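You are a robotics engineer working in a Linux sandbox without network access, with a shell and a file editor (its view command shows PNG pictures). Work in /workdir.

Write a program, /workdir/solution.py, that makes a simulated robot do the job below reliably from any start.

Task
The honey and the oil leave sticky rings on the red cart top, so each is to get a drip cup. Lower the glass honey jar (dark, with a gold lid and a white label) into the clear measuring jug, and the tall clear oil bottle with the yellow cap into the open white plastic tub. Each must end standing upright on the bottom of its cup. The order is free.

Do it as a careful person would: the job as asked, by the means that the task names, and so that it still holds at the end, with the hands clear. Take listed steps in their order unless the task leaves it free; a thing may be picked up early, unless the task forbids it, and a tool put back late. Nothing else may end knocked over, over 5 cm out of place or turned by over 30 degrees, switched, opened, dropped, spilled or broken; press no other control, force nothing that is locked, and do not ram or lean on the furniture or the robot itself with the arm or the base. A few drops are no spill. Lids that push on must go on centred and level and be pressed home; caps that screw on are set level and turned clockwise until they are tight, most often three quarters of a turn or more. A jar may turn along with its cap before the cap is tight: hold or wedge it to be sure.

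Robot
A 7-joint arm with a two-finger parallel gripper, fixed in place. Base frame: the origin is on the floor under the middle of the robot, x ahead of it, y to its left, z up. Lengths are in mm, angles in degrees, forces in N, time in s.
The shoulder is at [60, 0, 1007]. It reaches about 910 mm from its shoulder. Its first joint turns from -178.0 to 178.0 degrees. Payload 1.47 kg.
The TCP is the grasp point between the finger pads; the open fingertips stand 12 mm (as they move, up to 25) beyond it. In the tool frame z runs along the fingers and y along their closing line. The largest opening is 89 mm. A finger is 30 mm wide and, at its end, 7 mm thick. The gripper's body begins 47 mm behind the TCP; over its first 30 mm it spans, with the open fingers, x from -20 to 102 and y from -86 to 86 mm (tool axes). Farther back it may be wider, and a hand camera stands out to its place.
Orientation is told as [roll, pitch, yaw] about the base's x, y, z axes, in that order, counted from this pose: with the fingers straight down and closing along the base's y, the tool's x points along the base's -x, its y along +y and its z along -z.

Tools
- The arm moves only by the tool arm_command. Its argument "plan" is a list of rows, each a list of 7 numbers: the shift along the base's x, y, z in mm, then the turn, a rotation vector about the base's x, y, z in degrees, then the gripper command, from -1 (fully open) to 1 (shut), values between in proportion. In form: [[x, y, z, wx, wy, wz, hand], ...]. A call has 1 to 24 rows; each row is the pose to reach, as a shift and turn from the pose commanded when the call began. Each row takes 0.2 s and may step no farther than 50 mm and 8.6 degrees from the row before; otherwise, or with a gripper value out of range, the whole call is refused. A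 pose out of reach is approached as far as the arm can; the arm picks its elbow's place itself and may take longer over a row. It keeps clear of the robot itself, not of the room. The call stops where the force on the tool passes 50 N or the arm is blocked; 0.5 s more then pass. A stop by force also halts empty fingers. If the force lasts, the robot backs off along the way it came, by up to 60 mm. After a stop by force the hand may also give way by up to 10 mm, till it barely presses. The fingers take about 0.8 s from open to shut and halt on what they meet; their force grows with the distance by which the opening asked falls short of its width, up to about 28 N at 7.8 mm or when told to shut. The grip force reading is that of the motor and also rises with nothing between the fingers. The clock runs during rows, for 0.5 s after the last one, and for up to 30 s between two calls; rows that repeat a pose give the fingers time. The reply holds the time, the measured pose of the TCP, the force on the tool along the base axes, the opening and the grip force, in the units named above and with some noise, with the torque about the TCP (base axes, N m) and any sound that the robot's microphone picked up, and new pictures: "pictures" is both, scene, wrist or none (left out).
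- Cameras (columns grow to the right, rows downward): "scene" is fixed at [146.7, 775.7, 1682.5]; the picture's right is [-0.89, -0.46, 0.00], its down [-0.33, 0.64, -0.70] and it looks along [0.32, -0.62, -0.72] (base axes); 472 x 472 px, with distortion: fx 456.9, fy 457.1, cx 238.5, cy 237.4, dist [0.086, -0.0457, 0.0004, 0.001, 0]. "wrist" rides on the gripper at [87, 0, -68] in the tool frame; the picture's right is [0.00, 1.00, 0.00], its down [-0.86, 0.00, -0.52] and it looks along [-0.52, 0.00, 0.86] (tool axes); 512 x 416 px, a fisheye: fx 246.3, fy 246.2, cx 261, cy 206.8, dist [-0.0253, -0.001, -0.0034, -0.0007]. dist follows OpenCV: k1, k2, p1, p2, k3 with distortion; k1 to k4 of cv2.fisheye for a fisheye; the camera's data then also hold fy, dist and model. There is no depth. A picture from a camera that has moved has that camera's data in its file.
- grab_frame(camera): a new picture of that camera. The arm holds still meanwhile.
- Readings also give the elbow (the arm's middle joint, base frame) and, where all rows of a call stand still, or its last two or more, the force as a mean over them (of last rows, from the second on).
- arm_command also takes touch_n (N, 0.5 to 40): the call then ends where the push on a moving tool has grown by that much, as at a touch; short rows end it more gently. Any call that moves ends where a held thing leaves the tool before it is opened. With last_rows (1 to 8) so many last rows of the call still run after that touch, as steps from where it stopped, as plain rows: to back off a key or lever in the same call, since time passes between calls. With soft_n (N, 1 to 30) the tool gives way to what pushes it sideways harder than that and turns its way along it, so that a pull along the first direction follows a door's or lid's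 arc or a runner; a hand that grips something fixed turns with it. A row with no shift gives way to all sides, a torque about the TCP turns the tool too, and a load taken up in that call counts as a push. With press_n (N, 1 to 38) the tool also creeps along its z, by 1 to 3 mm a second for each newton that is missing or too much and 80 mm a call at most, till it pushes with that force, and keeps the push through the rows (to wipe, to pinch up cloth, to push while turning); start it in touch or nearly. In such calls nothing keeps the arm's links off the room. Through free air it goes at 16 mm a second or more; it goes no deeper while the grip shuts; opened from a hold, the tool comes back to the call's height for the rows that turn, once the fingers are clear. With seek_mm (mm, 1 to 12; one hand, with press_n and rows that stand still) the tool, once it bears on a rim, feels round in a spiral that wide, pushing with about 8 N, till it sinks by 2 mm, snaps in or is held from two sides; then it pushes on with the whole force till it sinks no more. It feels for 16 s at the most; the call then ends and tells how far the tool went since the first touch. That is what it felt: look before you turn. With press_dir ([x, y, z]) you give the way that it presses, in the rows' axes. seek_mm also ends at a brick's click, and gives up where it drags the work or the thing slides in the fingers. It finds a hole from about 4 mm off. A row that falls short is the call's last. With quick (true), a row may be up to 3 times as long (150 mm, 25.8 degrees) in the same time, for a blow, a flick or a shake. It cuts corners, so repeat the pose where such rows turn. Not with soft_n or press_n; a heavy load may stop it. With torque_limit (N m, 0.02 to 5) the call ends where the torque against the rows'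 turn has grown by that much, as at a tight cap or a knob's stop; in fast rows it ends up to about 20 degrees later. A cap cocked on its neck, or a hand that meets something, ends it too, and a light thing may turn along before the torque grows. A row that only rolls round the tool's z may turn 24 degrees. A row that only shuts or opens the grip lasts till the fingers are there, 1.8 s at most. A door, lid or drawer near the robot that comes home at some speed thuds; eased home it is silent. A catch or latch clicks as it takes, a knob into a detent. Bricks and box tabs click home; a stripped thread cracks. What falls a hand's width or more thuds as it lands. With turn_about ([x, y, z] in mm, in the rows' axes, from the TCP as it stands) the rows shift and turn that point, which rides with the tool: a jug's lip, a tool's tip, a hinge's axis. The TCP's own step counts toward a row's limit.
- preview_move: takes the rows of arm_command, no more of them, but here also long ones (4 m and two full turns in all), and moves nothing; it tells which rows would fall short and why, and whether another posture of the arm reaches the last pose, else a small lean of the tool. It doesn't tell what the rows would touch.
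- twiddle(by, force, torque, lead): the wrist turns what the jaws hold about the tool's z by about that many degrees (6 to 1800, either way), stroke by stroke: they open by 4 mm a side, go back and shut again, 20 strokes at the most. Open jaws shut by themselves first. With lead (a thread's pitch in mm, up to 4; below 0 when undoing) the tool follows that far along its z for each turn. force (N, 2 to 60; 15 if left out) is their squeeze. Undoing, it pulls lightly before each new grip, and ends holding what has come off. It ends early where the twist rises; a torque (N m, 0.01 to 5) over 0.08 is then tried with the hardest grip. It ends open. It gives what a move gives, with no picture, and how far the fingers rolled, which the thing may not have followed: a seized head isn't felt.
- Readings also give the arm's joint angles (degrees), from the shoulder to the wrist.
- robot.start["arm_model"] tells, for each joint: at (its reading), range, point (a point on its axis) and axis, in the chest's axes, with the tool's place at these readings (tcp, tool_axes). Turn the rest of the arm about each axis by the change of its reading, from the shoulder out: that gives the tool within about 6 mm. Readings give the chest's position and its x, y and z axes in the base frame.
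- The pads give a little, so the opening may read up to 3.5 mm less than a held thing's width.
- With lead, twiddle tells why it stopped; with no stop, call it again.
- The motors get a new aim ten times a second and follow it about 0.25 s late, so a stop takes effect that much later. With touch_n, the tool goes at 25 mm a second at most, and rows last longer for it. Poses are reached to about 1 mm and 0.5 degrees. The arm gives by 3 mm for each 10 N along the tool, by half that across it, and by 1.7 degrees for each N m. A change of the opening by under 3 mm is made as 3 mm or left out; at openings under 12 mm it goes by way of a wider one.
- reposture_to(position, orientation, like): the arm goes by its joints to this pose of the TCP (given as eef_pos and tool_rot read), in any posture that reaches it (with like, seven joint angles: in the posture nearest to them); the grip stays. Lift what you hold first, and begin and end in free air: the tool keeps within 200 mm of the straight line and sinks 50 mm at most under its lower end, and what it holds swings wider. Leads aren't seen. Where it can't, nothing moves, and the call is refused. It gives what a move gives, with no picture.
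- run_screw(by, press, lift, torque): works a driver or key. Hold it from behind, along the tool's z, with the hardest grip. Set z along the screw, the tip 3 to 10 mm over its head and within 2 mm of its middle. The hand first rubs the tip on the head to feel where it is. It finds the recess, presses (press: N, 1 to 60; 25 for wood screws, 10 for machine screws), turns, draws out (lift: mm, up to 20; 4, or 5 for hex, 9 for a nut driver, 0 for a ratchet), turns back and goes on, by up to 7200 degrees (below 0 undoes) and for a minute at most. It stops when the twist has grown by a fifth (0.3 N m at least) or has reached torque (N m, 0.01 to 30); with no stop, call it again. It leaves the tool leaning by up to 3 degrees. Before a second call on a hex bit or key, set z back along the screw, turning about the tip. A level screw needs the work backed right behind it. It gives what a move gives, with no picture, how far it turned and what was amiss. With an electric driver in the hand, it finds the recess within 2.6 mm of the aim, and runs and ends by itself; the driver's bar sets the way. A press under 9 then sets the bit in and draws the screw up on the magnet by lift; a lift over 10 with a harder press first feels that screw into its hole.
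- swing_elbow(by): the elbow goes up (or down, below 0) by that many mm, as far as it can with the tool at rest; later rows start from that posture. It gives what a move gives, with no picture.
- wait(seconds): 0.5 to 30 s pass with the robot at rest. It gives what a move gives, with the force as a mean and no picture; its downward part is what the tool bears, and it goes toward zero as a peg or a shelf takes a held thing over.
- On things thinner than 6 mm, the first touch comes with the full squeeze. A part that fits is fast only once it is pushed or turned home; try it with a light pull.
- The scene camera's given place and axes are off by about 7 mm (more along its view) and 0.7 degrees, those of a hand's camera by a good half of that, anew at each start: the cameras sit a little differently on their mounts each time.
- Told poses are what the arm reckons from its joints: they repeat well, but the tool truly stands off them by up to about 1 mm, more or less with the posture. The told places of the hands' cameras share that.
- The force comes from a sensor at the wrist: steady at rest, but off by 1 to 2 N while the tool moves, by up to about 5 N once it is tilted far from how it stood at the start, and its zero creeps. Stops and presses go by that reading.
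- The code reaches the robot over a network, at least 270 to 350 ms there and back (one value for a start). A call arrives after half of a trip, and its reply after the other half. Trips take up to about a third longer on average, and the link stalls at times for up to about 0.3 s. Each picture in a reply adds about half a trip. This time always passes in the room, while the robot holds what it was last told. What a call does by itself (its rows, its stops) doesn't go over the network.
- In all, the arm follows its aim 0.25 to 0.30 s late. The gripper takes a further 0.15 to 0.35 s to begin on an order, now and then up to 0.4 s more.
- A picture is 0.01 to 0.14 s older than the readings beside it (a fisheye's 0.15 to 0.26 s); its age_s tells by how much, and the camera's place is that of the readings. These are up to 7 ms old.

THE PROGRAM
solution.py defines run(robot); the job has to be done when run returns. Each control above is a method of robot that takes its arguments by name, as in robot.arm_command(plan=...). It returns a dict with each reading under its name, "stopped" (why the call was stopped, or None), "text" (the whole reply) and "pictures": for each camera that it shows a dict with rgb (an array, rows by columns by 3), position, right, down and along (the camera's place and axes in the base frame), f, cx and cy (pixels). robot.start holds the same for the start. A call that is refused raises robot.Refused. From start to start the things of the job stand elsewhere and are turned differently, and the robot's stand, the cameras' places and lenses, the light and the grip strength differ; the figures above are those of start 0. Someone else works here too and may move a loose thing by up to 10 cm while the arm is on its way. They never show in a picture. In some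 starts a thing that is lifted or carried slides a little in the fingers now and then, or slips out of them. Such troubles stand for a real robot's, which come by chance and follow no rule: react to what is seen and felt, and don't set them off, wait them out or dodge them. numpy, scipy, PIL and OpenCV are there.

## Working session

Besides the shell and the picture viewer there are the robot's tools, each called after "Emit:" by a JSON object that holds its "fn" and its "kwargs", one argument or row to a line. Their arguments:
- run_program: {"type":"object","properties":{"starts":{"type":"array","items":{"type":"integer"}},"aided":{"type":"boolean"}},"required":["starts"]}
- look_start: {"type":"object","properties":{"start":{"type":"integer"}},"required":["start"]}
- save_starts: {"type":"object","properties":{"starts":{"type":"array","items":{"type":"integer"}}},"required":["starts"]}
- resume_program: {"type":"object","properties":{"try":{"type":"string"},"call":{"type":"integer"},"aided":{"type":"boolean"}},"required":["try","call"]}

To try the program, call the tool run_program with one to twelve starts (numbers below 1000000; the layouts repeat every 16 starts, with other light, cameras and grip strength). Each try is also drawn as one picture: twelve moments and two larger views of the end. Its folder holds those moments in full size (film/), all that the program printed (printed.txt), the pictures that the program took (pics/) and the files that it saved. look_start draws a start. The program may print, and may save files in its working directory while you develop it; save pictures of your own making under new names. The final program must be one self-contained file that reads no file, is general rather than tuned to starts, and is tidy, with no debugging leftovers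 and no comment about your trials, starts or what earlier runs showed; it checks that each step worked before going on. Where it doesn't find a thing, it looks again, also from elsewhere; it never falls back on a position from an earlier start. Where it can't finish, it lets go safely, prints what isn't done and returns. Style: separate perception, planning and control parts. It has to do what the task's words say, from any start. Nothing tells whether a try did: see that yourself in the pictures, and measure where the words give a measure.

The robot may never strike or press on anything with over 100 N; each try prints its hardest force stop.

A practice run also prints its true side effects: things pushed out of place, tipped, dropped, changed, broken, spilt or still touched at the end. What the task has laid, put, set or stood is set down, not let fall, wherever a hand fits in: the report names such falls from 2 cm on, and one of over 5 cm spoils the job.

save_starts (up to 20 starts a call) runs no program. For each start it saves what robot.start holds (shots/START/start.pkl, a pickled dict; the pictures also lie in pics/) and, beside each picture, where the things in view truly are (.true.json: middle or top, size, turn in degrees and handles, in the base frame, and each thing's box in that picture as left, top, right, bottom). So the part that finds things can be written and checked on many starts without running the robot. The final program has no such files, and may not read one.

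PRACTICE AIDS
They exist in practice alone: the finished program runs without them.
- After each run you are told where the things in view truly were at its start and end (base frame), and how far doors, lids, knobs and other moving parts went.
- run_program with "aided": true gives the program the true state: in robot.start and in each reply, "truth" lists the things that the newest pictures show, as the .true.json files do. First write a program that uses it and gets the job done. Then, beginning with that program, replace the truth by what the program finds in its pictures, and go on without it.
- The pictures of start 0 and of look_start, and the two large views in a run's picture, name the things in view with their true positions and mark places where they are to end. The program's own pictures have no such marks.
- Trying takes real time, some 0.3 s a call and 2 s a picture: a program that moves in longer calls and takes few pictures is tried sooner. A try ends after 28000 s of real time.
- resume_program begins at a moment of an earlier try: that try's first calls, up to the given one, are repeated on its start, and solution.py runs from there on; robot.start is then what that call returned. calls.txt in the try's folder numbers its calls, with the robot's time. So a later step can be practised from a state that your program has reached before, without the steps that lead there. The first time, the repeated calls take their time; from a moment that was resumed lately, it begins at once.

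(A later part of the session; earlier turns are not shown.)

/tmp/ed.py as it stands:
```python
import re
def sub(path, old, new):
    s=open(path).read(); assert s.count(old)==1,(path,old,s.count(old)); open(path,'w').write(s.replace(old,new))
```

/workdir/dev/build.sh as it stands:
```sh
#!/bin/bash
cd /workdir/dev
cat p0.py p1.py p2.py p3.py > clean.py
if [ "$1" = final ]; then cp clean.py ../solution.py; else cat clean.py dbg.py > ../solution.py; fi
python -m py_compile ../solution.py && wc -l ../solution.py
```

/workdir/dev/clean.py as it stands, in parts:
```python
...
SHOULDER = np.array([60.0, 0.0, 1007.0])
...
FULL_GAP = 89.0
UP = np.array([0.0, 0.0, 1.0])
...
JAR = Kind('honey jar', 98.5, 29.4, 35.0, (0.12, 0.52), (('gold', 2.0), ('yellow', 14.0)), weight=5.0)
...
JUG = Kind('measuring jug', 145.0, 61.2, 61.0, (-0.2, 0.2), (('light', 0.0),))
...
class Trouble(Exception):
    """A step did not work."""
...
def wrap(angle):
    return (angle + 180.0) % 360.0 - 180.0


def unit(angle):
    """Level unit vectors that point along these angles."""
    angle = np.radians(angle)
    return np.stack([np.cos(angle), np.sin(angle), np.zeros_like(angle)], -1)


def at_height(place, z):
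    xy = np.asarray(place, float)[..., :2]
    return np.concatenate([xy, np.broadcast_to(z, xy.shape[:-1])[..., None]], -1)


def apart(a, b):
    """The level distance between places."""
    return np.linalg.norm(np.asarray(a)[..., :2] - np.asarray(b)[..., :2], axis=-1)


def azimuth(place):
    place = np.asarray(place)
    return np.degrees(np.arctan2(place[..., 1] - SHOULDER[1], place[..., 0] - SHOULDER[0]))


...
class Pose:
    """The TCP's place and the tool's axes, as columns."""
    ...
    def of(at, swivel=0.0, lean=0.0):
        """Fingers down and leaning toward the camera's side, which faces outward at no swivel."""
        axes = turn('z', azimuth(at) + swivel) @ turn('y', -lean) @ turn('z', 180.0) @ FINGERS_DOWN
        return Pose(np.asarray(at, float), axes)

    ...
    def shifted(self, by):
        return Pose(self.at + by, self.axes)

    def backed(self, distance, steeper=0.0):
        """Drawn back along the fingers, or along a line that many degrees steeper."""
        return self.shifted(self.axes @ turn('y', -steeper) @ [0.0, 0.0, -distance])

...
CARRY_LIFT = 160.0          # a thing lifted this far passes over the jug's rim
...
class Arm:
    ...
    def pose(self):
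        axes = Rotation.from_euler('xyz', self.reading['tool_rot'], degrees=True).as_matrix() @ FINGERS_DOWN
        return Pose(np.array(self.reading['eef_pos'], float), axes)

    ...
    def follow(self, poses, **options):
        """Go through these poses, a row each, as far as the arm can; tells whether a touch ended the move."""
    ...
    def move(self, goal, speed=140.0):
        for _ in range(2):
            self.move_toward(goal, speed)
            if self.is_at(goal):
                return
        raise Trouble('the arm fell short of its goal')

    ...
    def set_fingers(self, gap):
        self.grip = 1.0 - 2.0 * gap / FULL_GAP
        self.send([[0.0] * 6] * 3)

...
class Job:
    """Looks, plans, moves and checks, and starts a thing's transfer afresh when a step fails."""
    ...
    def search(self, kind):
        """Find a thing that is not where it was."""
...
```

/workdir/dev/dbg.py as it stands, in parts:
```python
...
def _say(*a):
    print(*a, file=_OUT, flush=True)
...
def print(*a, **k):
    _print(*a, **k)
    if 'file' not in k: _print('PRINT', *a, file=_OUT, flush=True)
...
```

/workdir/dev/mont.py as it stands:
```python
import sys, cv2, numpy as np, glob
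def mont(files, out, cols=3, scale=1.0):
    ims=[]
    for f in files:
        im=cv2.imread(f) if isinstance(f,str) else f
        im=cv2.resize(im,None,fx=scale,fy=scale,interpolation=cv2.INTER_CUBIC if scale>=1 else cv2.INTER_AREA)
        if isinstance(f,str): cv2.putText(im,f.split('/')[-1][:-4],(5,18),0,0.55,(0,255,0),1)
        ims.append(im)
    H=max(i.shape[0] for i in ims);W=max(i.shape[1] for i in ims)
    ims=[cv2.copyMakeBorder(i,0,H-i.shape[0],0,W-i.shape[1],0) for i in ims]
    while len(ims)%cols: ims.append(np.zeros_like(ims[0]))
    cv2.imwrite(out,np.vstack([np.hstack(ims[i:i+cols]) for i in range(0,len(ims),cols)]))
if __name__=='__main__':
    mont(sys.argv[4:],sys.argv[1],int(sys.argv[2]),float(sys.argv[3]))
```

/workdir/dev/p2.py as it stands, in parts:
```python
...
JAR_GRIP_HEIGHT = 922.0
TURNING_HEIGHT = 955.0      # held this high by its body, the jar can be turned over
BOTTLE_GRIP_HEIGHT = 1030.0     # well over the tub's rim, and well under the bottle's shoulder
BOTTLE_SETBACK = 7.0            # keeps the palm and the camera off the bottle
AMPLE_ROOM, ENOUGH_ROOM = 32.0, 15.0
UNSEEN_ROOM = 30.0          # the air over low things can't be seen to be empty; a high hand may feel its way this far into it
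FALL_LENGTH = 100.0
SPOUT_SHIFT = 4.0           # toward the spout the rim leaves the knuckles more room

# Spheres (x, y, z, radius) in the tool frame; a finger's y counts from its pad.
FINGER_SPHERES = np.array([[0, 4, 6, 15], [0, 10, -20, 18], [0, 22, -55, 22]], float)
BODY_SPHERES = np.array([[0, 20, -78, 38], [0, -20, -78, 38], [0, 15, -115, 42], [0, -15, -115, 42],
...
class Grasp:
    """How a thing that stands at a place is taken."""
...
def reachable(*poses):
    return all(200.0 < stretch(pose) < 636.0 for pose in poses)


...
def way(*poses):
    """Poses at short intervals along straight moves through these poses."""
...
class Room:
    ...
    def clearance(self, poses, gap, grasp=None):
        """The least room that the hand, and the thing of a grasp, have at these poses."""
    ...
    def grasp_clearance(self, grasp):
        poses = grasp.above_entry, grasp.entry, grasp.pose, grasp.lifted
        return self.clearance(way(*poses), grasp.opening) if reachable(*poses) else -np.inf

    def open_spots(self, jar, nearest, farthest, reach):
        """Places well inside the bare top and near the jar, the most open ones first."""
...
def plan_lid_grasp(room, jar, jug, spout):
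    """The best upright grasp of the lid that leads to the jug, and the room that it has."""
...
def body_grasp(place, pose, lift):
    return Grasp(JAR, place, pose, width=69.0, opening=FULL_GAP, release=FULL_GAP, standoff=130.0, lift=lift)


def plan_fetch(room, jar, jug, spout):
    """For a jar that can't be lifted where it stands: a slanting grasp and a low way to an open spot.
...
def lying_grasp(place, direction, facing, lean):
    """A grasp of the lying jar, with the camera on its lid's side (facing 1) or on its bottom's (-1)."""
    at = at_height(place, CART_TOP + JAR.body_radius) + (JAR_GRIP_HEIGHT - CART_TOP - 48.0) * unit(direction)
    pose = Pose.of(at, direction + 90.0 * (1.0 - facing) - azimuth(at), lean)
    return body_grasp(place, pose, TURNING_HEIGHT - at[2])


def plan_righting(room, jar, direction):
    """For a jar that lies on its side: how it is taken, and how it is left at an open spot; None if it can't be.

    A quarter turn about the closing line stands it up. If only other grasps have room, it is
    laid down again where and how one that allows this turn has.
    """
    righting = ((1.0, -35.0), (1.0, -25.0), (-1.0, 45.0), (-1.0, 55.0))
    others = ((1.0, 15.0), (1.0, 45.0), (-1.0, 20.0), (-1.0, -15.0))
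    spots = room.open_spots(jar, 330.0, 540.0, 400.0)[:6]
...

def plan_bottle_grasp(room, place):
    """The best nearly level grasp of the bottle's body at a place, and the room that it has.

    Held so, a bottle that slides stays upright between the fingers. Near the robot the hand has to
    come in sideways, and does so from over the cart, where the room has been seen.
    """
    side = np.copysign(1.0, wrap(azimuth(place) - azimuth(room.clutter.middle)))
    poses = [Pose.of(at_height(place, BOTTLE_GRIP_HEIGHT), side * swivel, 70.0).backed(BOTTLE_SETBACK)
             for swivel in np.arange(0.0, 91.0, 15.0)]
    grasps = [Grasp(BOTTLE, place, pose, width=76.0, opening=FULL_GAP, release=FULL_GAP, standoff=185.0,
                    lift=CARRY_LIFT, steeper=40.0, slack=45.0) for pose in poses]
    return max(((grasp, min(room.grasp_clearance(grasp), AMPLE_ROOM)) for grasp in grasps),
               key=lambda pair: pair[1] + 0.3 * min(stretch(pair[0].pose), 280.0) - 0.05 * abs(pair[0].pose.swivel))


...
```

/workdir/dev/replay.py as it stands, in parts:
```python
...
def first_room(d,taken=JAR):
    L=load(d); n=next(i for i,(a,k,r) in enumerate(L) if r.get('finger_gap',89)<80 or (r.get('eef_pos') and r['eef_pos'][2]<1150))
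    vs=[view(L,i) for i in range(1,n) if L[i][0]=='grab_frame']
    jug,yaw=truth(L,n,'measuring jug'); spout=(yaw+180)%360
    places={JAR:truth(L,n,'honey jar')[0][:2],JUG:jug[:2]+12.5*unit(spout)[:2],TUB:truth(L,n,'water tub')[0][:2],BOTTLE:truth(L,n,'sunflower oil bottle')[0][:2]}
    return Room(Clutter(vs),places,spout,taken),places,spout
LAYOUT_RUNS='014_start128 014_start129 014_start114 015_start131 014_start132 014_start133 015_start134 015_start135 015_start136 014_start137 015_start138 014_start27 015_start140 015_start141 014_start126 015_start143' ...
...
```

```bash
cd /workdir/dev; cat > t27.py <<'EOF'
from replay import *
import time
for k in (map(int,sys.argv[1:]) if sys.argv[1:] else range(16)):
    d=LAYOUT_RUNS[k]
    r,P,sp=first_room(d); jar=P[JAR]; spot=jar
    g,free=plan_lid_grasp(r,jar,P[JUG],sp)
    if free<ENOUGH_ROOM:
        f,pl,ff=plan_fetch(r,jar,P[JUG],sp); spot=pl[-1]; g,f2=plan_lid_grasp(r,spot,P[JUG],sp)
    s=f'L{k}'
    for side in (1,-1):
        y=side*g.pose.axes[:2,1]; p=spot+88*y; a=np.degrees(np.arctan2(y[1],y[0]))
        s+=f' | r{apart(p,SHOULDER):.0f} a{wrap(a-azimuth(p)):.0f}:'
        for step in range(3):
            pl=plan_righting(r,p,a)
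            if not pl: s+=' NONE'; break
            tk,lv=pl; stand=lv.pose.at[2]>910
            s+=f" {'STAND' if stand else 'lay'} {tk.pose.swivel:.0f}/{tk.pose.lean:.0f}>{lv.pose.swivel:.0f}/{lv.pose.lean:.0f} f{r.grasp_clearance(tk):.0f} r{apart(lv.place,SHOULDER):.0f}"
            if stand: break
            a+=lv.pose.heading-tk.pose.heading; p=lv.place
    print(s,flush=True)
EOF
(python t27.py 0 1 2 3 4 5 6 7 > /tmp/a.txt & python t27.py 8 9 10 11 12 13 14 15 > /tmp/b.txt; wait); cat /tmp/a.txt /tmp/b.txt
```

```text
L0 | r507 a128: NONE | r631 a-39: NONE
L1 | r479 a145: lay 144/15>130/15 f14 r530 STAND 130/-25>60/65 f15 r530 | r631 a-26: lay -25/15>-78/15 f14 r530 STAND -78/-25>30/65 f15 r530
L2 | r479 a145: lay -36/20>36/20 f14 r482 STAND 36/55>-60/-35 f17 r462 | r631 a-26: lay -25/15>-114/15 f14 r482 STAND 66/55>-60/-35 f17 r462
L3 | r469 a145: lay -36/20>5/20 f14 r522 lay 5/20>5/20 f14 r522 lay 5/20>5/20 f14 r522 | r621 a-26: lay -25/15>-84/15 f14 r522 STAND -84/-25>30/65 f15 r522
L4 | r443 a127: lay -55/-15>-31/-15 f14 r500 STAND 149/-25>60/65 f15 r500 | r566 a-39: lay -38/15>-84/15 f14 r522 STAND -84/-25>30/65 f15 r500
L5 | r432 a144: lay -37/20>-20/20 f14 r530 lay -20/20>-20/20 f14 r530 lay -20/20>-20/20 f14 r530 | r584 a-26: lay -25/15>-78/15 f14 r530 STAND -78/-25>30/65 f15 r530
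L6 | r464 a127: lay -54/-15>-57/-15 f14 r522 STAND 123/-25>60/65 f15 r522 | r587 a-39: lay -38/15>-84/15 f14 r522 STAND -84/-25>30/65 f15 r522
L7 | r447 a144: STAND 143/-25>60/65 f3 r502 | r599 a-26: lay -25/15>-93/15 f14 r482 STAND 87/55>-60/-35 f17 r462
L8 | r488 a145: lay -36/20>11/20 f14 r530 lay 11/20>11/20 f14 r530 lay 11/20>11/20 f14 r530 | r640 a-26: lay -26/15>-108/15 f14 r530 STAND -108/-25>30/65 f15 r530
L9 | r617 a-26: lay -25/15>-78/15 f14 r530 STAND -78/-25>30/65 f15 r506 | r465 a145: STAND 144/-25>60/65 f9 r506
L10 | r491 a145: lay -36/20>5/20 f14 r522 lay 5/20>5/20 f14 r522 lay 5/20>5/20 f14 r522 | r643 a-26: lay -26/15>-84/15 f14 r522 STAND -84/-25>30/65 f15 r522
L11 | r482 a145: lay -36/-15>-64/-15 f14 r522 STAND 116/-25>60/65 f15 r539 | r633 a-26: lay -25/15>-90/15 f14 r539 STAND -90/-25>30/65 f15 r539
L12 | r475 a127: NONE | r599 a-39: lay -38/15>-78/15 f7 r530 STAND -78/-25>-30/65 f15 r530
L13 | r460 a145: lay -37/-15>99/-15 f14 r484 STAND -81/-25>30/65 f15 r534 | r611 a-26: lay -25/15>-76/15 f14 r534 STAND -76/-25>30/65 f15 r534
L14 | r479 a145: STAND 144/-25>60/65 f4 r484 | r631 a-26: lay -25/15>-78/15 f14 r530 STAND -78/-25>30/65 f15 r530
L15 | r426 a127: lay -55/-15>-54/-15 f14 r484 STAND 126/-25>60/65 f14 r484 | r549 a-38: lay -38/15>-79/15 f14 r506 STAND -79/-25>30/65 f15 r506
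```

```bash
cd /workdir/dev; cat > /tmp/e1.py <<'EOF'
s=open('p2.py').read()
a=s.index('def plan_righting'); b=s.index('def plan_bottle_grasp')
s=s[:a]+'''def best_transfer(room, jar, direction, ways_to_leave):
    """The best way to take a lying jar and leave it elsewhere, and the room that it has.

    The ways to leave it, each with its own room, are listed by the facing and lean of the hold.
    """
    best, best_room = None, 0.0
    for (facing, lean), options in ways_to_leave.items():
        take = lying_grasp(jar, direction, facing, lean)
        as_if_upright = body_grasp(jar, Pose.of(at_height(jar, JAR_GRIP_HEIGHT), 0.0, lean + 90.0 * facing), 0.0)
        free_to_take = room.grasp_clearance(take)
        for leave, free_to_leave in sorted(options, key=lambda option: -option[1])[:8]:
            if min(free_to_take, free_to_leave) > best_room:
                carry = way(take.lifted, leave.lifted)
                free = min(free_to_take, free_to_leave, room.clearance(carry, take.width, as_if_upright))
                free *= 1.0 - 0.01 * len(carry)
                if free > best_room and reachable(*carry):
                    best, best_room = (take, leave), free
    return best, best_room


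def plan_righting(room, jar, direction):
    """For a jar that lies on its side: how it is taken, and how it is left at an open spot; None if it can't be.

    A quarter turn about the closing line stands it up. If the holds that allow this turn have
    little room, another hold lays it down again where and how one of them has more.
    """
    spots = room.open_spots(jar, 330.0, 540.0, 400.0)[:18:3]
    standing = {(facing, lean): [(leave, room.grasp_clearance(leave)) for leave in (
        body_grasp(spot, Pose.of(at_height(spot, JAR_GRIP_HEIGHT), swivel, lean + 90.0 * facing),
                   TURNING_HEIGHT - JAR_GRIP_HEIGHT)
        for spot, swivel in itertools.product(spots, np.arange(-60.0, 61.0, 30.0)))] for facing, lean in TURNING_HOLDS}
    stand, free = best_transfer(room, jar, direction, standing)
    if free > 6.0:
        return stand
    stages = [(spot, turned, best_transfer(room, spot, turned, standing)[1])
              for spot, turned in itertools.product(spots, np.arange(0.0, 360.0, 30.0))]
    lying = {hold: [(leave, min(onward, room.grasp_clearance(leave))) for spot, turned, onward in stages
                    if onward > 8.0 for leave in [lying_grasp(spot, turned, *hold)]] for hold in PLAIN_HOLDS}
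    return best_transfer(room, jar, direction, lying)[0] or stand


'''+s[b:]
s=s.replace('''        return self.clearance(way(*poses), grasp.opening) if reachable(*poses) else -np.inf
''','''        if abs(grasp.pose.swivel) > MOST_SWIVEL or not reachable(*poses):
            return -np.inf
        return self.clearance(way(*poses), grasp.opening)
''')
s=s.replace('''FALL_LENGTH = 100.0
''','''FALL_LENGTH = 100.0
MOST_SWIVEL = 150.0
TURNING_HOLDS = (1.0, -35.0), (1.0, -25.0), (-1.0, 45.0), (-1.0, 55.0)     # facings and leans on a lying jar
PLAIN_HOLDS = (1.0, 15.0), (1.0, 45.0), (-1.0, 20.0), (-1.0, -15.0)
''')
open('p2.py','w').write(s)
EOF
python /tmp/e1.py; ./build.sh; time (python t27.py 0 1 2 3 4 5 6 7 > /tmp/a.txt & python t27.py 8 9 10 11 12 13 14 15 > /tmp/b.txt; wait); cat /tmp/a.txt /tmp/b.txt
```

```text
1363 ../solution.py
L0 | r507 a128: NONE | r631 a-39: NONE
L1 | r479 a145: lay 144/15>130/15 f14 r530 STAND 130/-25>60/65 f15 r530 | r631 a-26: lay -25/15>-78/15 f14 r530 STAND -78/-25>30/65 f15 r530
L2 | r479 a145: lay -36/20>94/20 f14 r500 STAND -86/-25>60/65 f15 r482 | r631 a-26: lay -25/15>-86/15 f14 r440 STAND -86/-25>60/65 f15 r482
L3 | r469 a145: lay -36/20>119/20 f14 r480 STAND -61/-25>30/65 f15 r522 | r621 a-26: lay -25/15>-114/15 f14 r522 STAND 66/55>-60/-35 f17 r460
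L4 | r443 a127: lay -55/-15>-31/-15 f14 r500 STAND 149/-25>60/65 f15 r500 | r566 a-39: lay -38/15>-86/15 f14 r500 STAND 94/55>-60/-35 f17 r442
L5 | r432 a144: lay -37/20>42/20 f14 r530 STAND -138/-25>30/65 f15 r530 | r584 a-26: lay -25/15>-78/15 f14 r530 STAND -78/-25>30/65 f15 r530
L6 | r464 a127: lay -54/-15>94/-15 f14 r500 STAND -86/-25>30/65 f15 r500 | r587 a-39: lay -38/15>-84/15 f14 r522 STAND -84/-25>30/65 f15 r522
L7 | r447 a144: lay 143/15>-93/15 f14 r462 STAND 87/55>-60/-35 f17 r462 | r599 a-26: lay -25/15>-64/15 f14 r442 STAND -64/-25>60/65 f15 r502
L8 | r488 a145: lay -36/20>42/20 f14 r530 STAND -138/-25>30/65 f15 r530 | r640 a-26: lay -26/15>-78/15 f14 r530 STAND -78/-25>30/65 f15 r530
L9 | r617 a-26: lay -25/15>-109/15 f14 r506 STAND -109/-25>30/65 f15 r506 | r465 a145: STAND 144/-25>60/65 f9 r506
L10 | r491 a145: lay -36/20>35/20 f14 r522 STAND -145/-25>30/65 f15 r522 | r643 a-26: lay -26/15>-114/15 f14 r522 STAND -114/-25>30/65 f15 r522
L11 | r482 a145: lay -36/-15>-65/-15 f14 r505 STAND 115/-25>60/65 f15 r539 | r633 a-26: lay -25/15>-90/15 f14 r539 STAND -90/-25>30/65 f15 r539
L12 | r475 a127: NONE | r599 a-39: lay 142/-15>102/-15 f7 r530 STAND -78/-25>30/65 f15 r530
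L13 | r460 a145: lay -37/-15>101/-15 f14 r506 STAND -79/-25>30/65 f15 r534 | r611 a-26: lay -25/15>-106/15 f14 r534 STAND -106/-25>30/65 f15 r534
L14 | r479 a145: lay 144/15>128/15 f14 r506 STAND 128/-25>60/65 f15 r506 | r631 a-26: lay -25/15>-108/15 f14 r530 STAND 72/55>-60/-35 f17 r440
L15 | r426 a127: lay -55/-15>92/-15 f14 r440 STAND 92/55>-60/-35 f17 r462 | r549 a-38: lay -38/15>-108/15 f14 r530 STAND 72/55>-60/-35 f17 r462
real	0m36.793s
user	1m5.122s
sys	0m0.682s
```

```bash
cd /workdir/dev; cat > /tmp/l0.py <<'EOF'
import sys; sys.path.insert(0,'/workdir/dev')
from replay import *
r,P,sp=first_room(LAYOUT_RUNS[0]); jar=P[JAR]
f,pl,ff=plan_fetch(r,jar,P[JUG],sp); spot=pl[-1]
spots=r.open_spots(spot,330.,540.,400.); print(len(spots))
for s in spots[:18:3]:
    print(s,int(apart(s,SHOULDER)),int(apart(s,P[JUG])),[[int(max(r.grasp_clearance(body_grasp(s,Pose.of(at_height(s,JAR_GRIP_HEIGHT),sw,l),33.)),-99)) for sw in (-60,-30,0,30,60,90)] for l in (65,-35)])
    print('    ',[int(max(r.grasp_clearance(lying_grasp(s,t,1.,-25.)),-99)) for t in np.arange(0.,360,30)])
EOF
python /tmp/l0.py
cat > x_topple.py <<'EOF'

# ---- lay the jar on its side at the first lid lift(s) (development only) ----
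_hoist = Job.hoist; _left = [N_TOPPLES]
def _hoist2(self, goal):
    g = self.grasp
    if g.kind != JAR or g.lift != CARRY_LIFT or not _left[0]: return _hoist(self, goal)
    _left[0] -= 1; arm = self.arm
    arm.move(g.pose.shifted(1.0 * UP), 20.0); arm.set_fingers(89.0); start = arm.pose
    out = np.sign(start.axes[:, 1] @ unit(azimuth(start.at)))
    d = SIDE * out * start.axes[:, 1]
    path = [start.shifted(s * d) for s in np.arange(4, 61, 4)]
    path += [start.shifted((60 + 0.5 * h) * d + h * UP) for h in (5, 12, 25, 45, 70)]
    try: arm.follow(path)
    except Trouble as e: _say('topple', e)
    arm.move(start.shifted(110 * UP))
    _say('TOPPLED toward', np.degrees(np.arctan2(d[1], d[0])))
    raise Trouble('toppled on purpose')
Job.hoist = _hoist2
EOF
cat > topple.sh <<'EOF'
#!/bin/bash
cd /workdir/dev; ./build.sh; (cat clean.py dbg.py; echo "N_TOPPLES=$1; SIDE=$2"; cat x_topple.py) > ../solution.py
EOF
./topple.sh 1 1
```

```text
28
[440. 240.] 449 144 [[-27, -99, -99, -99, -57, -27], [-35, -99, -99, -99, -36, -36]]
     [-99, -99, -99, -36, -36, -13, -13, -99, -99, -36, -18, -26]
[560. 140.] 519 150 [[-27, -44, -99, -47, -23, -10], [-99, -99, -99, -99, -99, -50]]
     [-99, -99, -99, -57, -29, -23, -99, -99, -18, -3, -22, -99]
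[540. 160.] 505 139 [[-18, -30, -99, -57, -27, -9], [-99, -99, -99, -99, -99, -39]]
     [-99, -99, -99, -55, -27, -26, -99, -99, -22, -23, -17, -99]
[560. 160.] 524 157 [[-27, -47, -99, -55, -25, -21], [-99, -99, -99, -99, -99, -52]]
     [-99, -99, -99, -99, -39, -27, -99, -99, -10, -3, -27, -99]
[420. 220.] 421 122 [[-18, -99, -99, -99, -57, -46], [-27, -99, -99, -99, -36, -28]]
     [-36, -99, -35, -36, -35, -5, -22, -99, -99, -37, -36, -27]
[540. 180.] 512 149 [[-27, -29, -99, -57, -27, -20], [-99, -99, -99, -99, -99, -42]]
     [-99, -99, -99, -50, -33, -23, -99, -99, -34, -19, -27, -99]
1363 ../solution.py
```

Emit:
{"fn": "run_program", "kwargs": {
  "starts": [208,216,222],
  "aided": true
}}

```text
start 208: the program ran to its end; ended at 624 s after 307 calls; force stops 0; side effects: none; picture: runs/028_start208/film.png
truly, at the start (base frame, mm): honey jar middle [597.0, 50.0, 908.0], turned -99.0 degrees; measuring jug middle [405.0, 105.0, 932.0], turned 145.0 degrees; sunflower oil bottle middle [457.0, 594.0, 993.0], turned -123.0 degrees; water tub middle [400.0, 371.0, 910.0], turned -144.0 degrees; yellow oil cap middle [457.0, 594.0, 1122.0], turned -123.0 degrees
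truly, at the end (base frame, mm): honey jar middle [421.0, 96.0, 912.0], turned 107.0 degrees; measuring jug middle [405.0, 105.0, 932.0], turned 145.0 degrees; sunflower oil bottle middle [400.0, 371.0, 997.0], turned -88.0 degrees; water tub middle [400.0, 370.0, 910.0], turned -144.0 degrees; yellow oil cap middle [400.0, 371.0, 1125.0], turned -88.0 degrees; lid middle [421.0, 96.0, 956.0], turned 107.0 degrees
truly, parts that move: thermostat dial turns from 0 (shut) to 240 (open) degrees: 0 at the start, 0 to 0 on the way, 0 at the end; griddle power switch turns from -14 (shut) to 14 (open) degrees: -14 at the start, -14 to -14 on the way, -14 at the end
Starting afresh with the honey jar: the arm stopped in row 6: the held thing left the tool; the commanded pose is now the measured one.
Starting afresh with the honey jar: toppled on purpose.
Starting afresh with the honey jar: the honey jar does not hang freely in the hand.
Starting afresh with the honey jar: the hand met something on its way.
The honey jar stands in the measuring jug.
The oil bottle stands in the white tub.

start 216: the program ran to its end; ended at 422 s after 209 calls; force stops 0; side effects: none; picture: runs/028_start216/film.png
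truly, at the start (base frame, mm): honey jar middle [601.0, -152.0, 908.0], turned -143.0 degrees; measuring jug middle [473.0, 110.0, 932.0], turned 41.0 degrees; sunflower oil bottle middle [384.0, 455.0, 993.0], turned 45.0 degrees; water tub middle [262.0, 313.0, 910.0], turned -95.0 degrees; yellow oil cap middle [384.0, 455.0, 1122.0], turned 45.0 degrees
truly, at the end (base frame, mm): honey jar middle [457.0, 98.0, 912.0], turned -68.0 degrees; measuring jug middle [473.0, 110.0, 932.0], turned 41.0 degrees; sunflower oil bottle middle [260.0, 313.0, 997.0], turned 122.0 degrees; water tub middle [262.0, 314.0, 910.0], turned -95.0 degrees; yellow oil cap middle [260.0, 313.0, 1125.0], turned 122.0 degrees
truly, parts that move: thermostat dial turns from 0 (shut) to 240 (open) degrees: 0 at the start, 0 to 0 on the way, 0 at the end; griddle power switch turns from -14 (shut) to 14 (open) degrees: -14 at the start, -14 to -14 on the way, -14 at the end
Starting afresh with the honey jar: toppled on purpose.
Starting afresh with the honey jar: the honey jar does not hang freely in the hand.
The honey jar stands in the measuring jug.
The oil bottle stands in the white tub.

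start 222: the program ran to its end; ended at 524 s after 252 calls; force stops 0; side effects: none; picture: runs/028_start222/film.png
truly, at the start (base frame, mm): honey jar middle [694.0, -85.0, 908.0], turned 31.0 degrees; measuring jug middle [359.0, 152.0, 932.0], turned 128.0 degrees; sunflower oil bottle middle [382.0, 569.0, 993.0], turned -96.0 degrees; water tub middle [218.0, 314.0, 910.0], turned 48.0 degrees; ladle middle [659.0, 137.0, 1046.0], turned -95.0 degrees
truly, at the end (base frame, mm): honey jar middle [370.0, 136.0, 912.0], turned -169.0 degrees; measuring jug middle [359.0, 152.0, 932.0], turned 128.0 degrees; sunflower oil bottle middle [217.0, 314.0, 997.0], turned -18.0 degrees; water tub middle [218.0, 314.0, 910.0], turned 48.0 degrees; yellow oil cap middle [217.0, 314.0, 1125.0], turned -18.0 degrees
truly, parts that move: thermostat dial turns from 0 (shut) to 240 (open) degrees: 0 at the start, 0 to 0 on the way, 0 at the end; griddle power switch turns from -14 (shut) to 14 (open) degrees: -14 at the start, -14 to -14 on the way, -14 at the end
Starting afresh with the honey jar: the arm stopped in row 6: the held thing left the tool; the commanded pose is now the measured one.
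Starting afresh with the honey jar: toppled on purpose.
Starting afresh with the honey jar: the honey jar does not hang freely in the hand.
The honey jar stands in the measuring jug.
The oil bottle stands in the white tub.
```

```bash
cd /workdir; for s in 216 208; do echo == $s; grep -nE "PRINT|TRUTH jar|plan_righting|find_lying|TOPPLED|plan_fetch|plan_lid|approach" runs/028_start$s/trace.txt | cut -c1-170 | awk 'NR<75'; done | grep -v "<< approach" | awk '/TRUTH/{t=$0;next} {if(t)print t; t=""; print}'
```

```text
== 216
1:      TRUTH jar [601.0, -152.0, 908.0, -143.0] [70.0, 70.0, 96.0]
55:<< plan_lid_grasp  [ 600.1 -153.6] [460.5  98.6] 220.0 -> (Grasp([ 600.1 -153.6] sw=-120 lean=0) 30.0) 
56:>> approach  Grasp([ 600.1 -153.6] sw=-120 lean=0)
76:      TRUTH jar [620.0, -169.0, 908.0, -142.0] [70.0, 70.0, 96.0]
79:TOPPLED toward -45.9
80:PRINT Starting afresh with the honey jar: toppled on purpose.
117:<< plan_lid_grasp  [ 619.1 -168.5] [460.5  99.8] 220.0 -> (Grasp([ 619.1 -168.5] sw=-120 lean=0) 30.0) 
118:>> approach  Grasp([ 619.1 -168.5] sw=-120 lean=0)
136:      TRUTH jar [641.0, -192.0, 908.0, -140.0] [70.0, 70.0, 96.0]
139:PRINT Starting afresh with the honey jar: the honey jar does not hang freely in the hand.
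177:<< plan_lid_grasp  [ 639.9 -192. ] [460.4  99.9] 220.0 -> (None -inf) 
178:<< plan_fetch (Grasp([ 639.9 -192. ] sw=0 lean=45) ([ 600. -120.]) 27.1)
179:>> approach  Grasp([ 639.9 -192. ] sw=0 lean=45)
202:      TRUTH jar [601.0, -121.0, 908.0, -136.0] [70.0, 70.0, 96.0]
238:<< plan_lid_grasp  [ 600.7 -121.6] [460.6 100. ] 220.0 -> (Grasp([ 600.7 -121.6] sw=-105 lean=0) 26.7) 
239:>> approach  Grasp([ 600.7 -121.6] sw=-105 lean=0)
273:      TRUTH jar [457.0, 98.0, 912.0, -68.0] [70.0, 70.0, 96.0]
317:>> approach  Grasp([382.6 454.6] sw=0 lean=70)
365:PRINT The honey jar stands in the measuring jug.
366:PRINT The oil bottle stands in the white tub.
== 208
1:      TRUTH jar [597.0, 50.0, 908.0, -99.0] [70.0, 70.0, 96.0]
54:<< plan_lid_grasp  [597.2  49.8] [415.6  96.5] 324.0 -> (Grasp([597.2  49.8] sw=-120 lean=0) -2.7) 
55:<< plan_fetch (Grasp([597.2  49.8] sw=60 lean=55) ([620. -80.]) 18.1)
56:>> approach  Grasp([597.2  49.8] sw=60 lean=55)
78:      TRUTH jar [631.0, -65.0, 908.0, -91.0] [70.0, 70.0, 96.0]
120:<< plan_lid_grasp  [631.4 -67. ] [416.9  96.5] 324.0 -> (Grasp([631.4 -67. ] sw=30 lean=0) 22.2) 
121:>> approach  Grasp([631.4 -67. ] sw=30 lean=0)
135:      TRUTH jar [630.0, -70.0, 908.0, -93.0] [70.0, 70.0, 96.0]
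137:PRINT Starting afresh with the honey jar: the arm stopped in row 6: the held thing left the tool; the commanded pose is now the measured one.
174:<< plan_lid_grasp  [630.6 -70.5] [416.8  96.8] 324.0 -> (Grasp([630.6 -70.5] sw=-105 lean=0) 25.3) 
175:>> approach  Grasp([630.6 -70.5] sw=-105 lean=0)
195:      TRUTH jar [653.0, -79.0, 908.0, -86.0] [70.0, 70.0, 96.0]
198:TOPPLED toward -21.900000000000006
199:PRINT Starting afresh with the honey jar: toppled on purpose.
236:<< plan_lid_grasp  [654.4 -79.4] [417.5  97. ] 324.0 -> (None -inf) 
237:<< plan_fetch (Grasp([654.4 -79.4] sw=0 lean=45) ([620. -80.]) 24.0)
238:>> approach  Grasp([654.4 -79.4] sw=0 lean=45)
254:      TRUTH jar [654.0, -79.0, 922.0, -85.0] [70.0, 70.0, 96.0]
257:PRINT Starting afresh with the honey jar: the honey jar does not hang freely in the hand.
262:      TRUTH jar [654.0, -79.0, 908.0, -85.0] [70.0, 70.0, 96.0]
299:<< plan_lid_grasp  [655.1 -79.6] [417.6  97. ] 324.0 -> (None -inf) 
300:<< plan_fetch (Grasp([655.1 -79.6] sw=15 lean=45) ([620. -80.]) 24.0)
301:>> approach  Grasp([655.1 -79.6] sw=15 lean=45)
312:PRINT Starting afresh with the honey jar: the hand met something on its way.
343:<< plan_lid_grasp  [655.4 -79.4] [417.6  97. ] 324.0 -> (None -inf) 
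344:<< plan_fetch (Grasp([655.4 -79.4] sw=15 lean=45) ([620. -80.]) 24.0)
345:>> approach  Grasp([655.4 -79.4] sw=15 lean=45)
369:      TRUTH jar [620.0, -81.0, 908.0, -90.0] [70.0, 70.0, 96.0]
405:<< plan_lid_grasp  [621.  -81.3] [417.6  97. ] 324.0 -> (Grasp([621.  -81.3] sw=-135 lean=0) 24.8) 
406:>> approach  Grasp([621.  -81.3] sw=-135 lean=0)
442:      TRUTH jar [420.0, 95.0, 912.0, 107.0] [70.0, 70.0, 96.0]
487:>> approach  Grasp([457.5 594.6] sw=0 lean=70)
540:PRINT The honey jar stands in the measuring jug.
541:PRINT The oil bottle stands in the white tub.
```

```bash
cd /workdir; sed -n 118,142p runs/028_start216/trace.txt | cut -c1-190; echo; sed -n 128,138p runs/028_start208/trace.txt | cut -c1-190; echo;  sed -n 250,263p runs/028_start208/trace.txt | cut -c1-190; echo; sed -n 301,313p runs/028_start208/trace.txt | cut -c1-210
```

```text
>> approach  Grasp([ 619.1 -168.5] sw=-120 lean=0)
   #70 arm_command n=24 t=132.3 p=[560.4, -93.3, 1144.0] F=[0.2, -0.1, -0.2] gap=88.8 q=[1, 9, -9, 77, -6, 94, 91] ez=1288 
   #71 arm_command n=11 t=135.3 p=[618.8, -168.6, 1128.9] F=[-0.4, 0.1, -0.3] gap=88.8 q=[-8, 28, -15, 52, 7, 100, 117] ez=1240 
   #72 arm_command n=3 t=137.3 p=[618.7, -168.7, 1129.3] F=[-0.4, 0.3, -0.4] gap=75.9 q=[-8, 28, -15, 52, 7, 100, 117] ez=1241 
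<< approach -> None 
   #73 grab_frame {'camera': 'wrist'}
<< confirm  honey jar  -> True [ 619.  -168.6] last [ 619.  -169.1] q=0.68 d=1.06 n=5
   #74 arm_command n=20 t=142.7 p=[619.6, -168.4, 1032.5] F=[0.0, 0.1, -0.3] gap=75.9 q=[-5, 22, -16, 78, 6, 81, 117] ez=1258 
   #75 grab_frame {'camera': 'wrist'}
<< confirm  honey jar  -> True [ 619.1 -168.6] last [ 619.3 -168.4] q=0.82 d=0.72 n=6
   #76 arm_command n=13 t=146.7 p=[618.8, -168.4, 968.1] F=[-0.1, 0.2, -0.4] gap=75.9 q=[-4, 23, -15, 88, 6, 70, 116] ez=1258 
   #77 grab_frame {'camera': 'wrist'}
<< confirm  honey jar  -> True [ 619.2 -168.4] last [ 619.2 -167.9] q=0.97 d=0.61 n=7
   #78 wait n=0 t=148.5 p=[618.7, -168.6, 968.4] F=[-0.2, 0.2, -0.4] gap=75.9 q=[-4, 23, -15, 88, 6, 70, 116] ez=1258 
   #79 arm_command n=3 t=150.5 p=[619.1, -168.8, 968.7] F=[-0.3, 0.2, 2.1] gap=59.1 q=[-4, 23, -15, 88, 6, 70, 116] ez=1258 
      TRUTH jar [620.0, -168.0, 926.0, -143.0] [70.0, 70.0, 96.0]
   #80 arm_command n=6 t=152.5 p=[619.4, -168.0, 986.5] F=[-0.1, 0.2, -5.4] gap=59.1 q=[-4, 23, -16, 85, 6, 74, 116] ez=1258 
   #81 wait n=0 t=153.8 p=[619.3, -168.0, 986.1] F=[-0.2, 0.1, -5.4] gap=59.1 q=[-4, 23, -16, 85, 6, 74, 116] ez=1258 
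      TRUTH jar [641.0, -192.0, 908.0, -140.0] [70.0, 70.0, 96.0]
   #82 arm_command n=24 t=156.0 p=[618.3, -168.4, 1010.2] F=[-0.3, -0.1, -0.6] gap=58.0 q=[-4, 22, -16, 82, 6, 77, 117] ez=1260 stopped in row 7: the force on the tool changed by as much as 
   #83 wait n=0 t=157.3 p=[618.3, -168.6, 1010.4] F=[0.0, 0.2, -0.2] gap=0.0 q=[-4, 22, -16, 82, 6, 77, 117] ez=1260 
PRINT Starting afresh with the honey jar: the honey jar does not hang freely in the hand.
>> recover 
   #84 wait n=0 t=159.6 p=[618.3, -168.6, 1010.4] F=[0.0, 0.1, -0.3] gap=0.0 q=[-4, 22, -16, 82, 6, 77, 117] ez=1260 
   #85 wait n=0 t=160.9 p=[618.3, -168.6, 1010.4] F=[0.0, 0.1, -0.1] gap=0.0 q=[-4, 22, -16, 82, 6, 77, 117] ez=1260 

   #78 grab_frame {'camera': 'wrist'}
<< confirm  honey jar  -> True [631.6 -66.7] last [631.8 -67.3] q=0.82 d=0.73 n=6
   #79 arm_command n=13 t=148.6 p=[632.0, -66.9, 968.5] F=[-0.2, 0.3, -0.1] gap=75.6 q=[-1, 20, -6, 90, 2, 69, -31] ez=1263 
   #80 grab_frame {'camera': 'wrist'}
<< confirm  honey jar  -> True [631.6 -66.6] last [631.1 -66.8] q=0.99 d=0.59 n=7
   #81 wait n=0 t=150.5 p=[632.0, -67.0, 968.6] F=[-0.3, 0.3, 0.1] gap=75.6 q=[-1, 20, -6, 90, 2, 69, -31] ez=1263 
   #82 arm_command n=3 t=152.6 p=[632.1, -66.8, 968.9] F=[-0.2, 0.2, 0.4] gap=59.5 q=[-1, 20, -6, 90, 2, 69, -31] ez=1263 
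      TRUTH jar [630.0, -70.0, 908.0, -93.0] [70.0, 70.0, 96.0]
   #83 arm_command n=6 t=154.8 p=[631.5, -66.6, 986.2] F=[0.4, 0.0, -0.3] gap=10.5 q=[-2, 20, -6, 88, 2, 72, -32] ez=1265 stopped in row 6: the held thing left the tool; the commanded pose i
PRINT Starting afresh with the honey jar: the arm stopped in row 6: the held thing left the tool; the commanded pose is now the measured one.
>> recover 

   #148 grab_frame {'camera': 'wrist'}
<< confirm  honey jar  -> True [654.7 -79.3] last [656.5 -79.6] q=0.76 d=0.99 n=7
   #149 wait n=0 t=283.8 p=[655.3, -78.8, 923.4] F=[-0.4, 1.1, 2.7] gap=88.7 q=[-4, 12, -6, 133, -10, -10, 9] ez=1282 
   #150 arm_command n=3 t=286.2 p=[655.6, -79.4, 923.7] F=[1.2, 0.8, 2.8] gap=67.9 q=[-3, 12, -6, 133, -10, -11, 9] ez=1282 
      TRUTH jar [654.0, -79.0, 922.0, -85.0] [70.0, 70.0, 96.0]
   #151 arm_command n=6 t=288.3 p=[653.7, -79.2, 937.8] F=[0.5, 0.9, -5.1] gap=67.9 q=[-12, 10, 2, 133, -12, -8, 10] ez=1286 
   #152 wait n=0 t=289.6 p=[653.8, -79.1, 937.9] F=[0.5, 0.6, -5.2] gap=67.9 q=[-12, 10, 2, 133, -12, -8, 10] ez=1286 
PRINT Starting afresh with the honey jar: the honey jar does not hang freely in the hand.
>> recover 
   #153 wait n=0 t=291.9 p=[653.8, -79.1, 937.9] F=[0.5, 0.7, -5.2] gap=67.9 q=[-12, 10, 2, 133, -12, -8, 10] ez=1286 
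   #154 wait n=0 t=293.2 p=[653.8, -79.1, 937.9] F=[0.2, 0.7, -5.3] gap=67.9 q=[-12, 10, 2, 133, -12, -8, 10] ez=1286 
>> lower 
      TRUTH jar [654.0, -79.0, 908.0, -85.0] [70.0, 70.0, 96.0]
   #155 arm_command n=19 t=297.1 p=[654.5, -79.0, 923.7] F=[0.7, 1.4, -3.6] gap=67.9 q=[-5, 12, -5, 133, -12, -10, 11] ez=1282 stopped in row 15: the force on the tool changed by as much as 

>> approach  Grasp([655.1 -79.6] sw=15 lean=45)
   #176 arm_command n=14 t=332.5 p=[564.7, -91.6, 1128.4] F=[0.6, 0.8, -0.3] gap=88.7 q=[2, -22, -14, 130, 19, 29, -33] ez=1298 
   #177 arm_command n=3 t=334.0 p=[564.5, -91.4, 1128.4] F=[0.8, 1.5, 0.0] gap=88.7 q=[2, -22, -14, 131, 19, 29, -33] ez=1298 
   #178 arm_command n=23 t=339.5 p=[563.8, -90.9, 1013.6] F=[0.9, 1.2, -0.2] gap=88.7 q=[15, -16, -24, 142, 36, 11, -51] ez=1302 
<< approach -> None 
   #179 grab_frame {'camera': 'wrist'}
<< confirm  honey jar  -> True [655.2 -79.5] last [655.6 -78.9] q=0.83 d=0.70 n=5
   #180 arm_command n=16 t=344.4 p=[619.5, -84.5, 959.6] F=[0.5, 1.1, -0.2] gap=88.7 q=[28, 3, -33, 130, 72, 11, -80] ez=1298 
   #181 grab_frame {'camera': 'wrist'}
<< confirm  honey jar  -> True [655.2 -79.4] last [655.2 -79.2] q=0.98 d=0.44 n=6
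   #182 arm_command n=11 t=348.4 p=[653.9, -79.9, 923.1] F=[0.6, 1.4, 0.8] gap=88.7 q=[25, 14, -31, 122, 87, 14, -91] ez=1280 stopped in row 11: the force on the tool changed by as much as was ask
PRINT Starting afresh with the honey jar: the hand met something on its way.
>> recover 
```

```bash
cd /workdir; grep -n -B9 -A2 -E "PRINT Start" runs/028_start222/trace.txt | cut -c1-190 | grep -v "<<\|>>" | head -50
```

```text
131-   #81 arm_command n=20 t=160.8 p=[600.5, -118.5, 1031.8] F=[0.0, 0.2, 0.2] gap=75.9 q=[-33, 16, 25, 88, -7, 78, 110] ez=1275 
132-   #82 grab_frame {'camera': 'wrist'}
134-   #83 arm_command n=13 t=164.8 p=[601.8, -119.2, 969.1] F=[0.5, -0.1, 0.1] gap=75.9 q=[-33, 17, 24, 96, -8, 68, 110] ez=1272 
135-   #84 grab_frame {'camera': 'wrist'}
137-   #85 wait n=0 t=166.7 p=[601.8, -119.1, 969.3] F=[0.4, -0.2, 0.1] gap=75.9 q=[-33, 17, 24, 96, -8, 68, 110] ez=1272 
138-   #86 arm_command n=3 t=168.7 p=[601.8, -119.1, 969.6] F=[0.3, 0.0, 0.4] gap=59.3 q=[-33, 18, 24, 96, -7, 68, 110] ez=1272 
139-   #87 arm_command n=6 t=170.7 p=[601.5, -119.2, 986.3] F=[0.3, -0.1, 0.2] gap=29.6 q=[-33, 17, 24, 94, -7, 71, 110] ez=1273 stopped in row 6: the held thing left the tool; the commanded
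140:PRINT Starting afresh with the honey jar: the arm stopped in row 6: the held thing left the tool; the commanded pose is now the measured one.
142-   #88 wait n=0 t=173.0 p=[601.5, -119.2, 986.4] F=[0.1, 0.0, -0.1] gap=0.0 q=[-33, 17, 24, 94, -7, 71, 110] ez=1273 
--
194-      TRUTH jar [603.0, -118.0, 926.0, 28.0] [70.0, 70.0, 96.0]
195-   #120 arm_command n=6 t=235.7 p=[602.3, -119.4, 986.6] F=[0.4, 0.5, -4.9] gap=58.8 q=[-43, 19, 36, 94, -12, 71, 128] ez=1271 
196-      TRUTH jar [603.0, -119.0, 908.0, 28.0] [70.0, 70.0, 96.0]
197-   #121 arm_command n=6 t=237.7 p=[602.9, -120.0, 968.9] F=[0.3, 0.2, -4.7] gap=58.8 q=[-43, 20, 36, 95, -12, 69, 128] ez=1268 
198-   #122 arm_command n=3 t=239.8 p=[603.1, -120.0, 968.9] F=[0.4, -0.1, 0.1] gap=88.9 q=[-43, 20, 36, 95, -12, 69, 128] ez=1268 
199-      TRUTH jar [616.0, -128.0, 908.0, 36.0] [70.0, 70.0, 96.0]
200-   #123 arm_command n=20 t=244.8 p=[672.4, -184.7, 1039.4] F=[0.5, 0.4, 0.2] gap=88.9 q=[-31, 41, 29, 50, -18, 92, 123] ez=1199 
201-   #124 arm_command n=5 t=246.6 p=[602.7, -119.8, 1077.7] F=[0.5, 0.2, 0.1] gap=88.9 q=[-41, 19, 37, 78, -11, 86, 127] ez=1270 
202-TOPPLED toward -42.49895279500563
203:PRINT Starting afresh with the honey jar: toppled on purpose.
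205-   #125 wait n=0 t=248.9 p=[603.0, -120.0, 1077.8] F=[0.5, 0.1, 0.3] gap=88.9 q=[-41, 19, 36, 78, -11, 86, 127] ez=1270 
--
255-   #155 wait n=0 t=306.0 p=[616.7, -129.5, 968.6] F=[0.4, -0.1, 0.3] gap=75.9 q=[-43, 24, 37, 91, -15, 71, 114] ez=1259 
256-   #156 arm_command n=3 t=308.1 p=[616.8, -129.4, 968.6] F=[0.0, 1.4, 0.4] gap=58.5 q=[-43, 23, 37, 91, -14, 70, 114] ez=1259 
257-      TRUTH jar [616.0, -130.0, 926.0, 36.0] [70.0, 70.0, 96.0]
258-   #157 arm_command n=6 t=310.1 p=[616.7, -130.3, 985.8] F=[0.3, 0.0, -4.9] gap=58.5 q=[-44, 24, 39, 88, -15, 74, 115] ez=1259 
259-   #158 wait n=0 t=311.4 p=[616.6, -130.3, 986.2] F=[0.5, 0.1, -4.9] gap=58.5 q=[-44, 24, 38, 88, -15, 74, 115] ez=1259 
260-      TRUTH jar [636.0, -138.0, 908.0, 34.0] [70.0, 70.0, 96.0]
261-   #159 arm_command n=24 t=314.5 p=[616.4, -130.3, 1033.3] F=[0.7, -0.1, 0.3] gap=58.5 q=[-43, 22, 38, 82, -14, 80, 114] ez=1263 stopped in row 11: the force on the tool changed by as mu
262-   #160 wait n=0 t=315.8 p=[616.2, -130.4, 1032.6] F=[0.4, 0.0, 0.1] gap=0.0 q=[-43, 22, 38, 82, -14, 80, 114] ez=1263 
263:PRINT Starting afresh with the honey jar: the honey jar does not hang freely in the hand.
265-   #161 wait n=0 t=318.1 p=[616.3, -130.4, 1032.7] F=[0.5, 0.1, 0.2] gap=0.0 q=[-43, 22, 38, 82, -14, 80, 114] ez=1263 
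```

```bash
cd /workdir/dev; cat > /tmp/e1.py <<'EOF'
import sys; sys.path.insert(0,'/tmp')
from ed import sub
sub('p2.py','''    return Grasp(JAR, place, pose, width=69.0, opening=FULL_GAP, release=FULL_GAP, standoff=130.0, lift=lift)
''','''    return Grasp(JAR, place, pose.backed(JAR_SETBACK), width=69.0, opening=FULL_GAP, release=FULL_GAP,
                 standoff=125.0, lift=lift)
''')
sub('p2.py','''BOTTLE_SETBACK = 7.0            # keeps the palm and the camera off the bottle
''','''JAR_SETBACK, BOTTLE_SETBACK = 5.0, 7.0      # keep the palm and the camera off a thing held by its body
''')
sub('p2.py','PLAIN_HOLDS = (1.0, 15.0), (1.0, 45.0), (-1.0, 20.0), (-1.0, -15.0)','PLAIN_HOLDS = (1.0, 20.0), (1.0, 0.0), (-1.0, 20.0), (-1.0, -10.0)')
sub('x_topple.py','''arm.set_fingers(89.0); start = arm.pose''','''arm.set_fingers(89.0); arm.move(arm.pose.shifted(-20 * UP), 30.0); start = arm.pose''')
sub('x_topple.py','np.arange(4, 61, 4)','np.arange(4, 81, 4)')
sub('x_topple.py','(60 + 0.5 * h) * d + h * UP) for h in (5, 12, 25, 45, 70)','(80 + 0.4 * h) * d + h * UP) for h in (5, 12, 25, 45, 70)')
sub('x_topple.py','110 * UP','130 * UP')
EOF
python /tmp/e1.py; ./topple.sh 1 1; cd ..; python - <<'EOF'
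import glob,re
# upward force just before body grips of the jar in earlier runs
for f in sorted(glob.glob('runs/02[2-8]_start*/trace.txt')):
    L=open(f).read().split('\n')
    o=[re.search(r'F=\[(.*?)\]',l).group(1).split(', ')[2] for l in L if ' wait ' in l and re.search(r'p=\[.*?, 92\d\.\d\]',l) and 'gap=8' in l]
    if o: print(f.split('/')[1],o,end='; ')
EOF
```

```text
1364 ../solution.py
022_start122 ['1.9']; 022_start27 ['3.7', '3.3']; 026_start176 ['1.1']; 026_start179 ['-2.0']; 026_start180 ['0.3']; 026_start181 ['0.1']; 026_start182 ['-0.1']; 028_start208 ['-0.2', '2.7', '0.8', '2.6']; 028_start216 ['1.1']; 028_start222 ['0.2']; 
```

Emit:
{"fn": "run_program", "kwargs": {
  "starts": [232,238],
  "aided": true
}}

```text
start 232: the program ran to its end; ended at 515 s after 245 calls; force stops 0; side effects: none; picture: runs/029_start232/film.png
truly, at the start (base frame, mm): honey jar middle [601.0, -152.0, 908.0], turned -143.0 degrees; measuring jug middle [473.0, 110.0, 932.0], turned 41.0 degrees; sunflower oil bottle middle [384.0, 455.0, 993.0], turned 45.0 degrees; water tub middle [262.0, 313.0, 910.0], turned -95.0 degrees; yellow oil cap middle [384.0, 455.0, 1122.0], turned 45.0 degrees
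truly, at the end (base frame, mm): honey jar middle [460.0, 97.0, 912.0], turned -76.0 degrees; measuring jug middle [473.0, 110.0, 932.0], turned 41.0 degrees; sunflower oil bottle middle [265.0, 312.0, 997.0], turned 119.0 degrees; water tub middle [262.0, 313.0, 910.0], turned -95.0 degrees; yellow oil cap middle [265.0, 312.0, 1125.0], turned 119.0 degrees
truly, parts that move: thermostat dial turns from 0 (shut) to 240 (open) degrees: 0 at the start, 0 to 0 on the way, 0 at the end; griddle power switch turns from -14 (shut) to 14 (open) degrees: -14 at the start, -14 to -14 on the way, -14 at the end
Starting afresh with the honey jar: toppled on purpose.
Starting afresh with the honey jar: the arm fell short of its goal.
Starting afresh with the honey jar: the honey jar does not hang freely in the hand.
Starting afresh with the honey jar: the honey jar does not hang freely in the hand.
The honey jar stands in the measuring jug.
The oil bottle stands in the white tub.

start 238: the program ran to its end; ended at 471 s after 220 calls; force stops 0; side effects: none; picture: runs/029_start238/film.png
truly, at the start (base frame, mm): honey jar middle [694.0, -85.0, 908.0], turned 31.0 degrees; measuring jug middle [359.0, 152.0, 932.0], turned 128.0 degrees; sunflower oil bottle middle [382.0, 569.0, 993.0], turned -96.0 degrees; water tub middle [218.0, 314.0, 910.0], turned 48.0 degrees; ladle middle [659.0, 137.0, 1046.0], turned -95.0 degrees
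truly, at the end (base frame, mm): honey jar middle [371.0, 137.0, 912.0], turned -162.0 degrees; measuring jug middle [359.0, 152.0, 932.0], turned 128.0 degrees; sunflower oil bottle middle [218.0, 316.0, 997.0], turned -18.0 degrees; water tub middle [218.0, 314.0, 910.0], turned 48.0 degrees; yellow oil cap middle [218.0, 316.0, 1125.0], turned -18.0 degrees
truly, parts that move: thermostat dial turns from 0 (shut) to 240 (open) degrees: 0 at the start, 0 to 0 on the way, 0 at the end; griddle power switch turns from -14 (shut) to 14 (open) degrees: -14 at the start, -14 to -14 on the way, -14 at the end
Starting afresh with the honey jar: toppled on purpose.
The honey jar stands in the measuring jug.
The oil bottle stands in the white tub.
```

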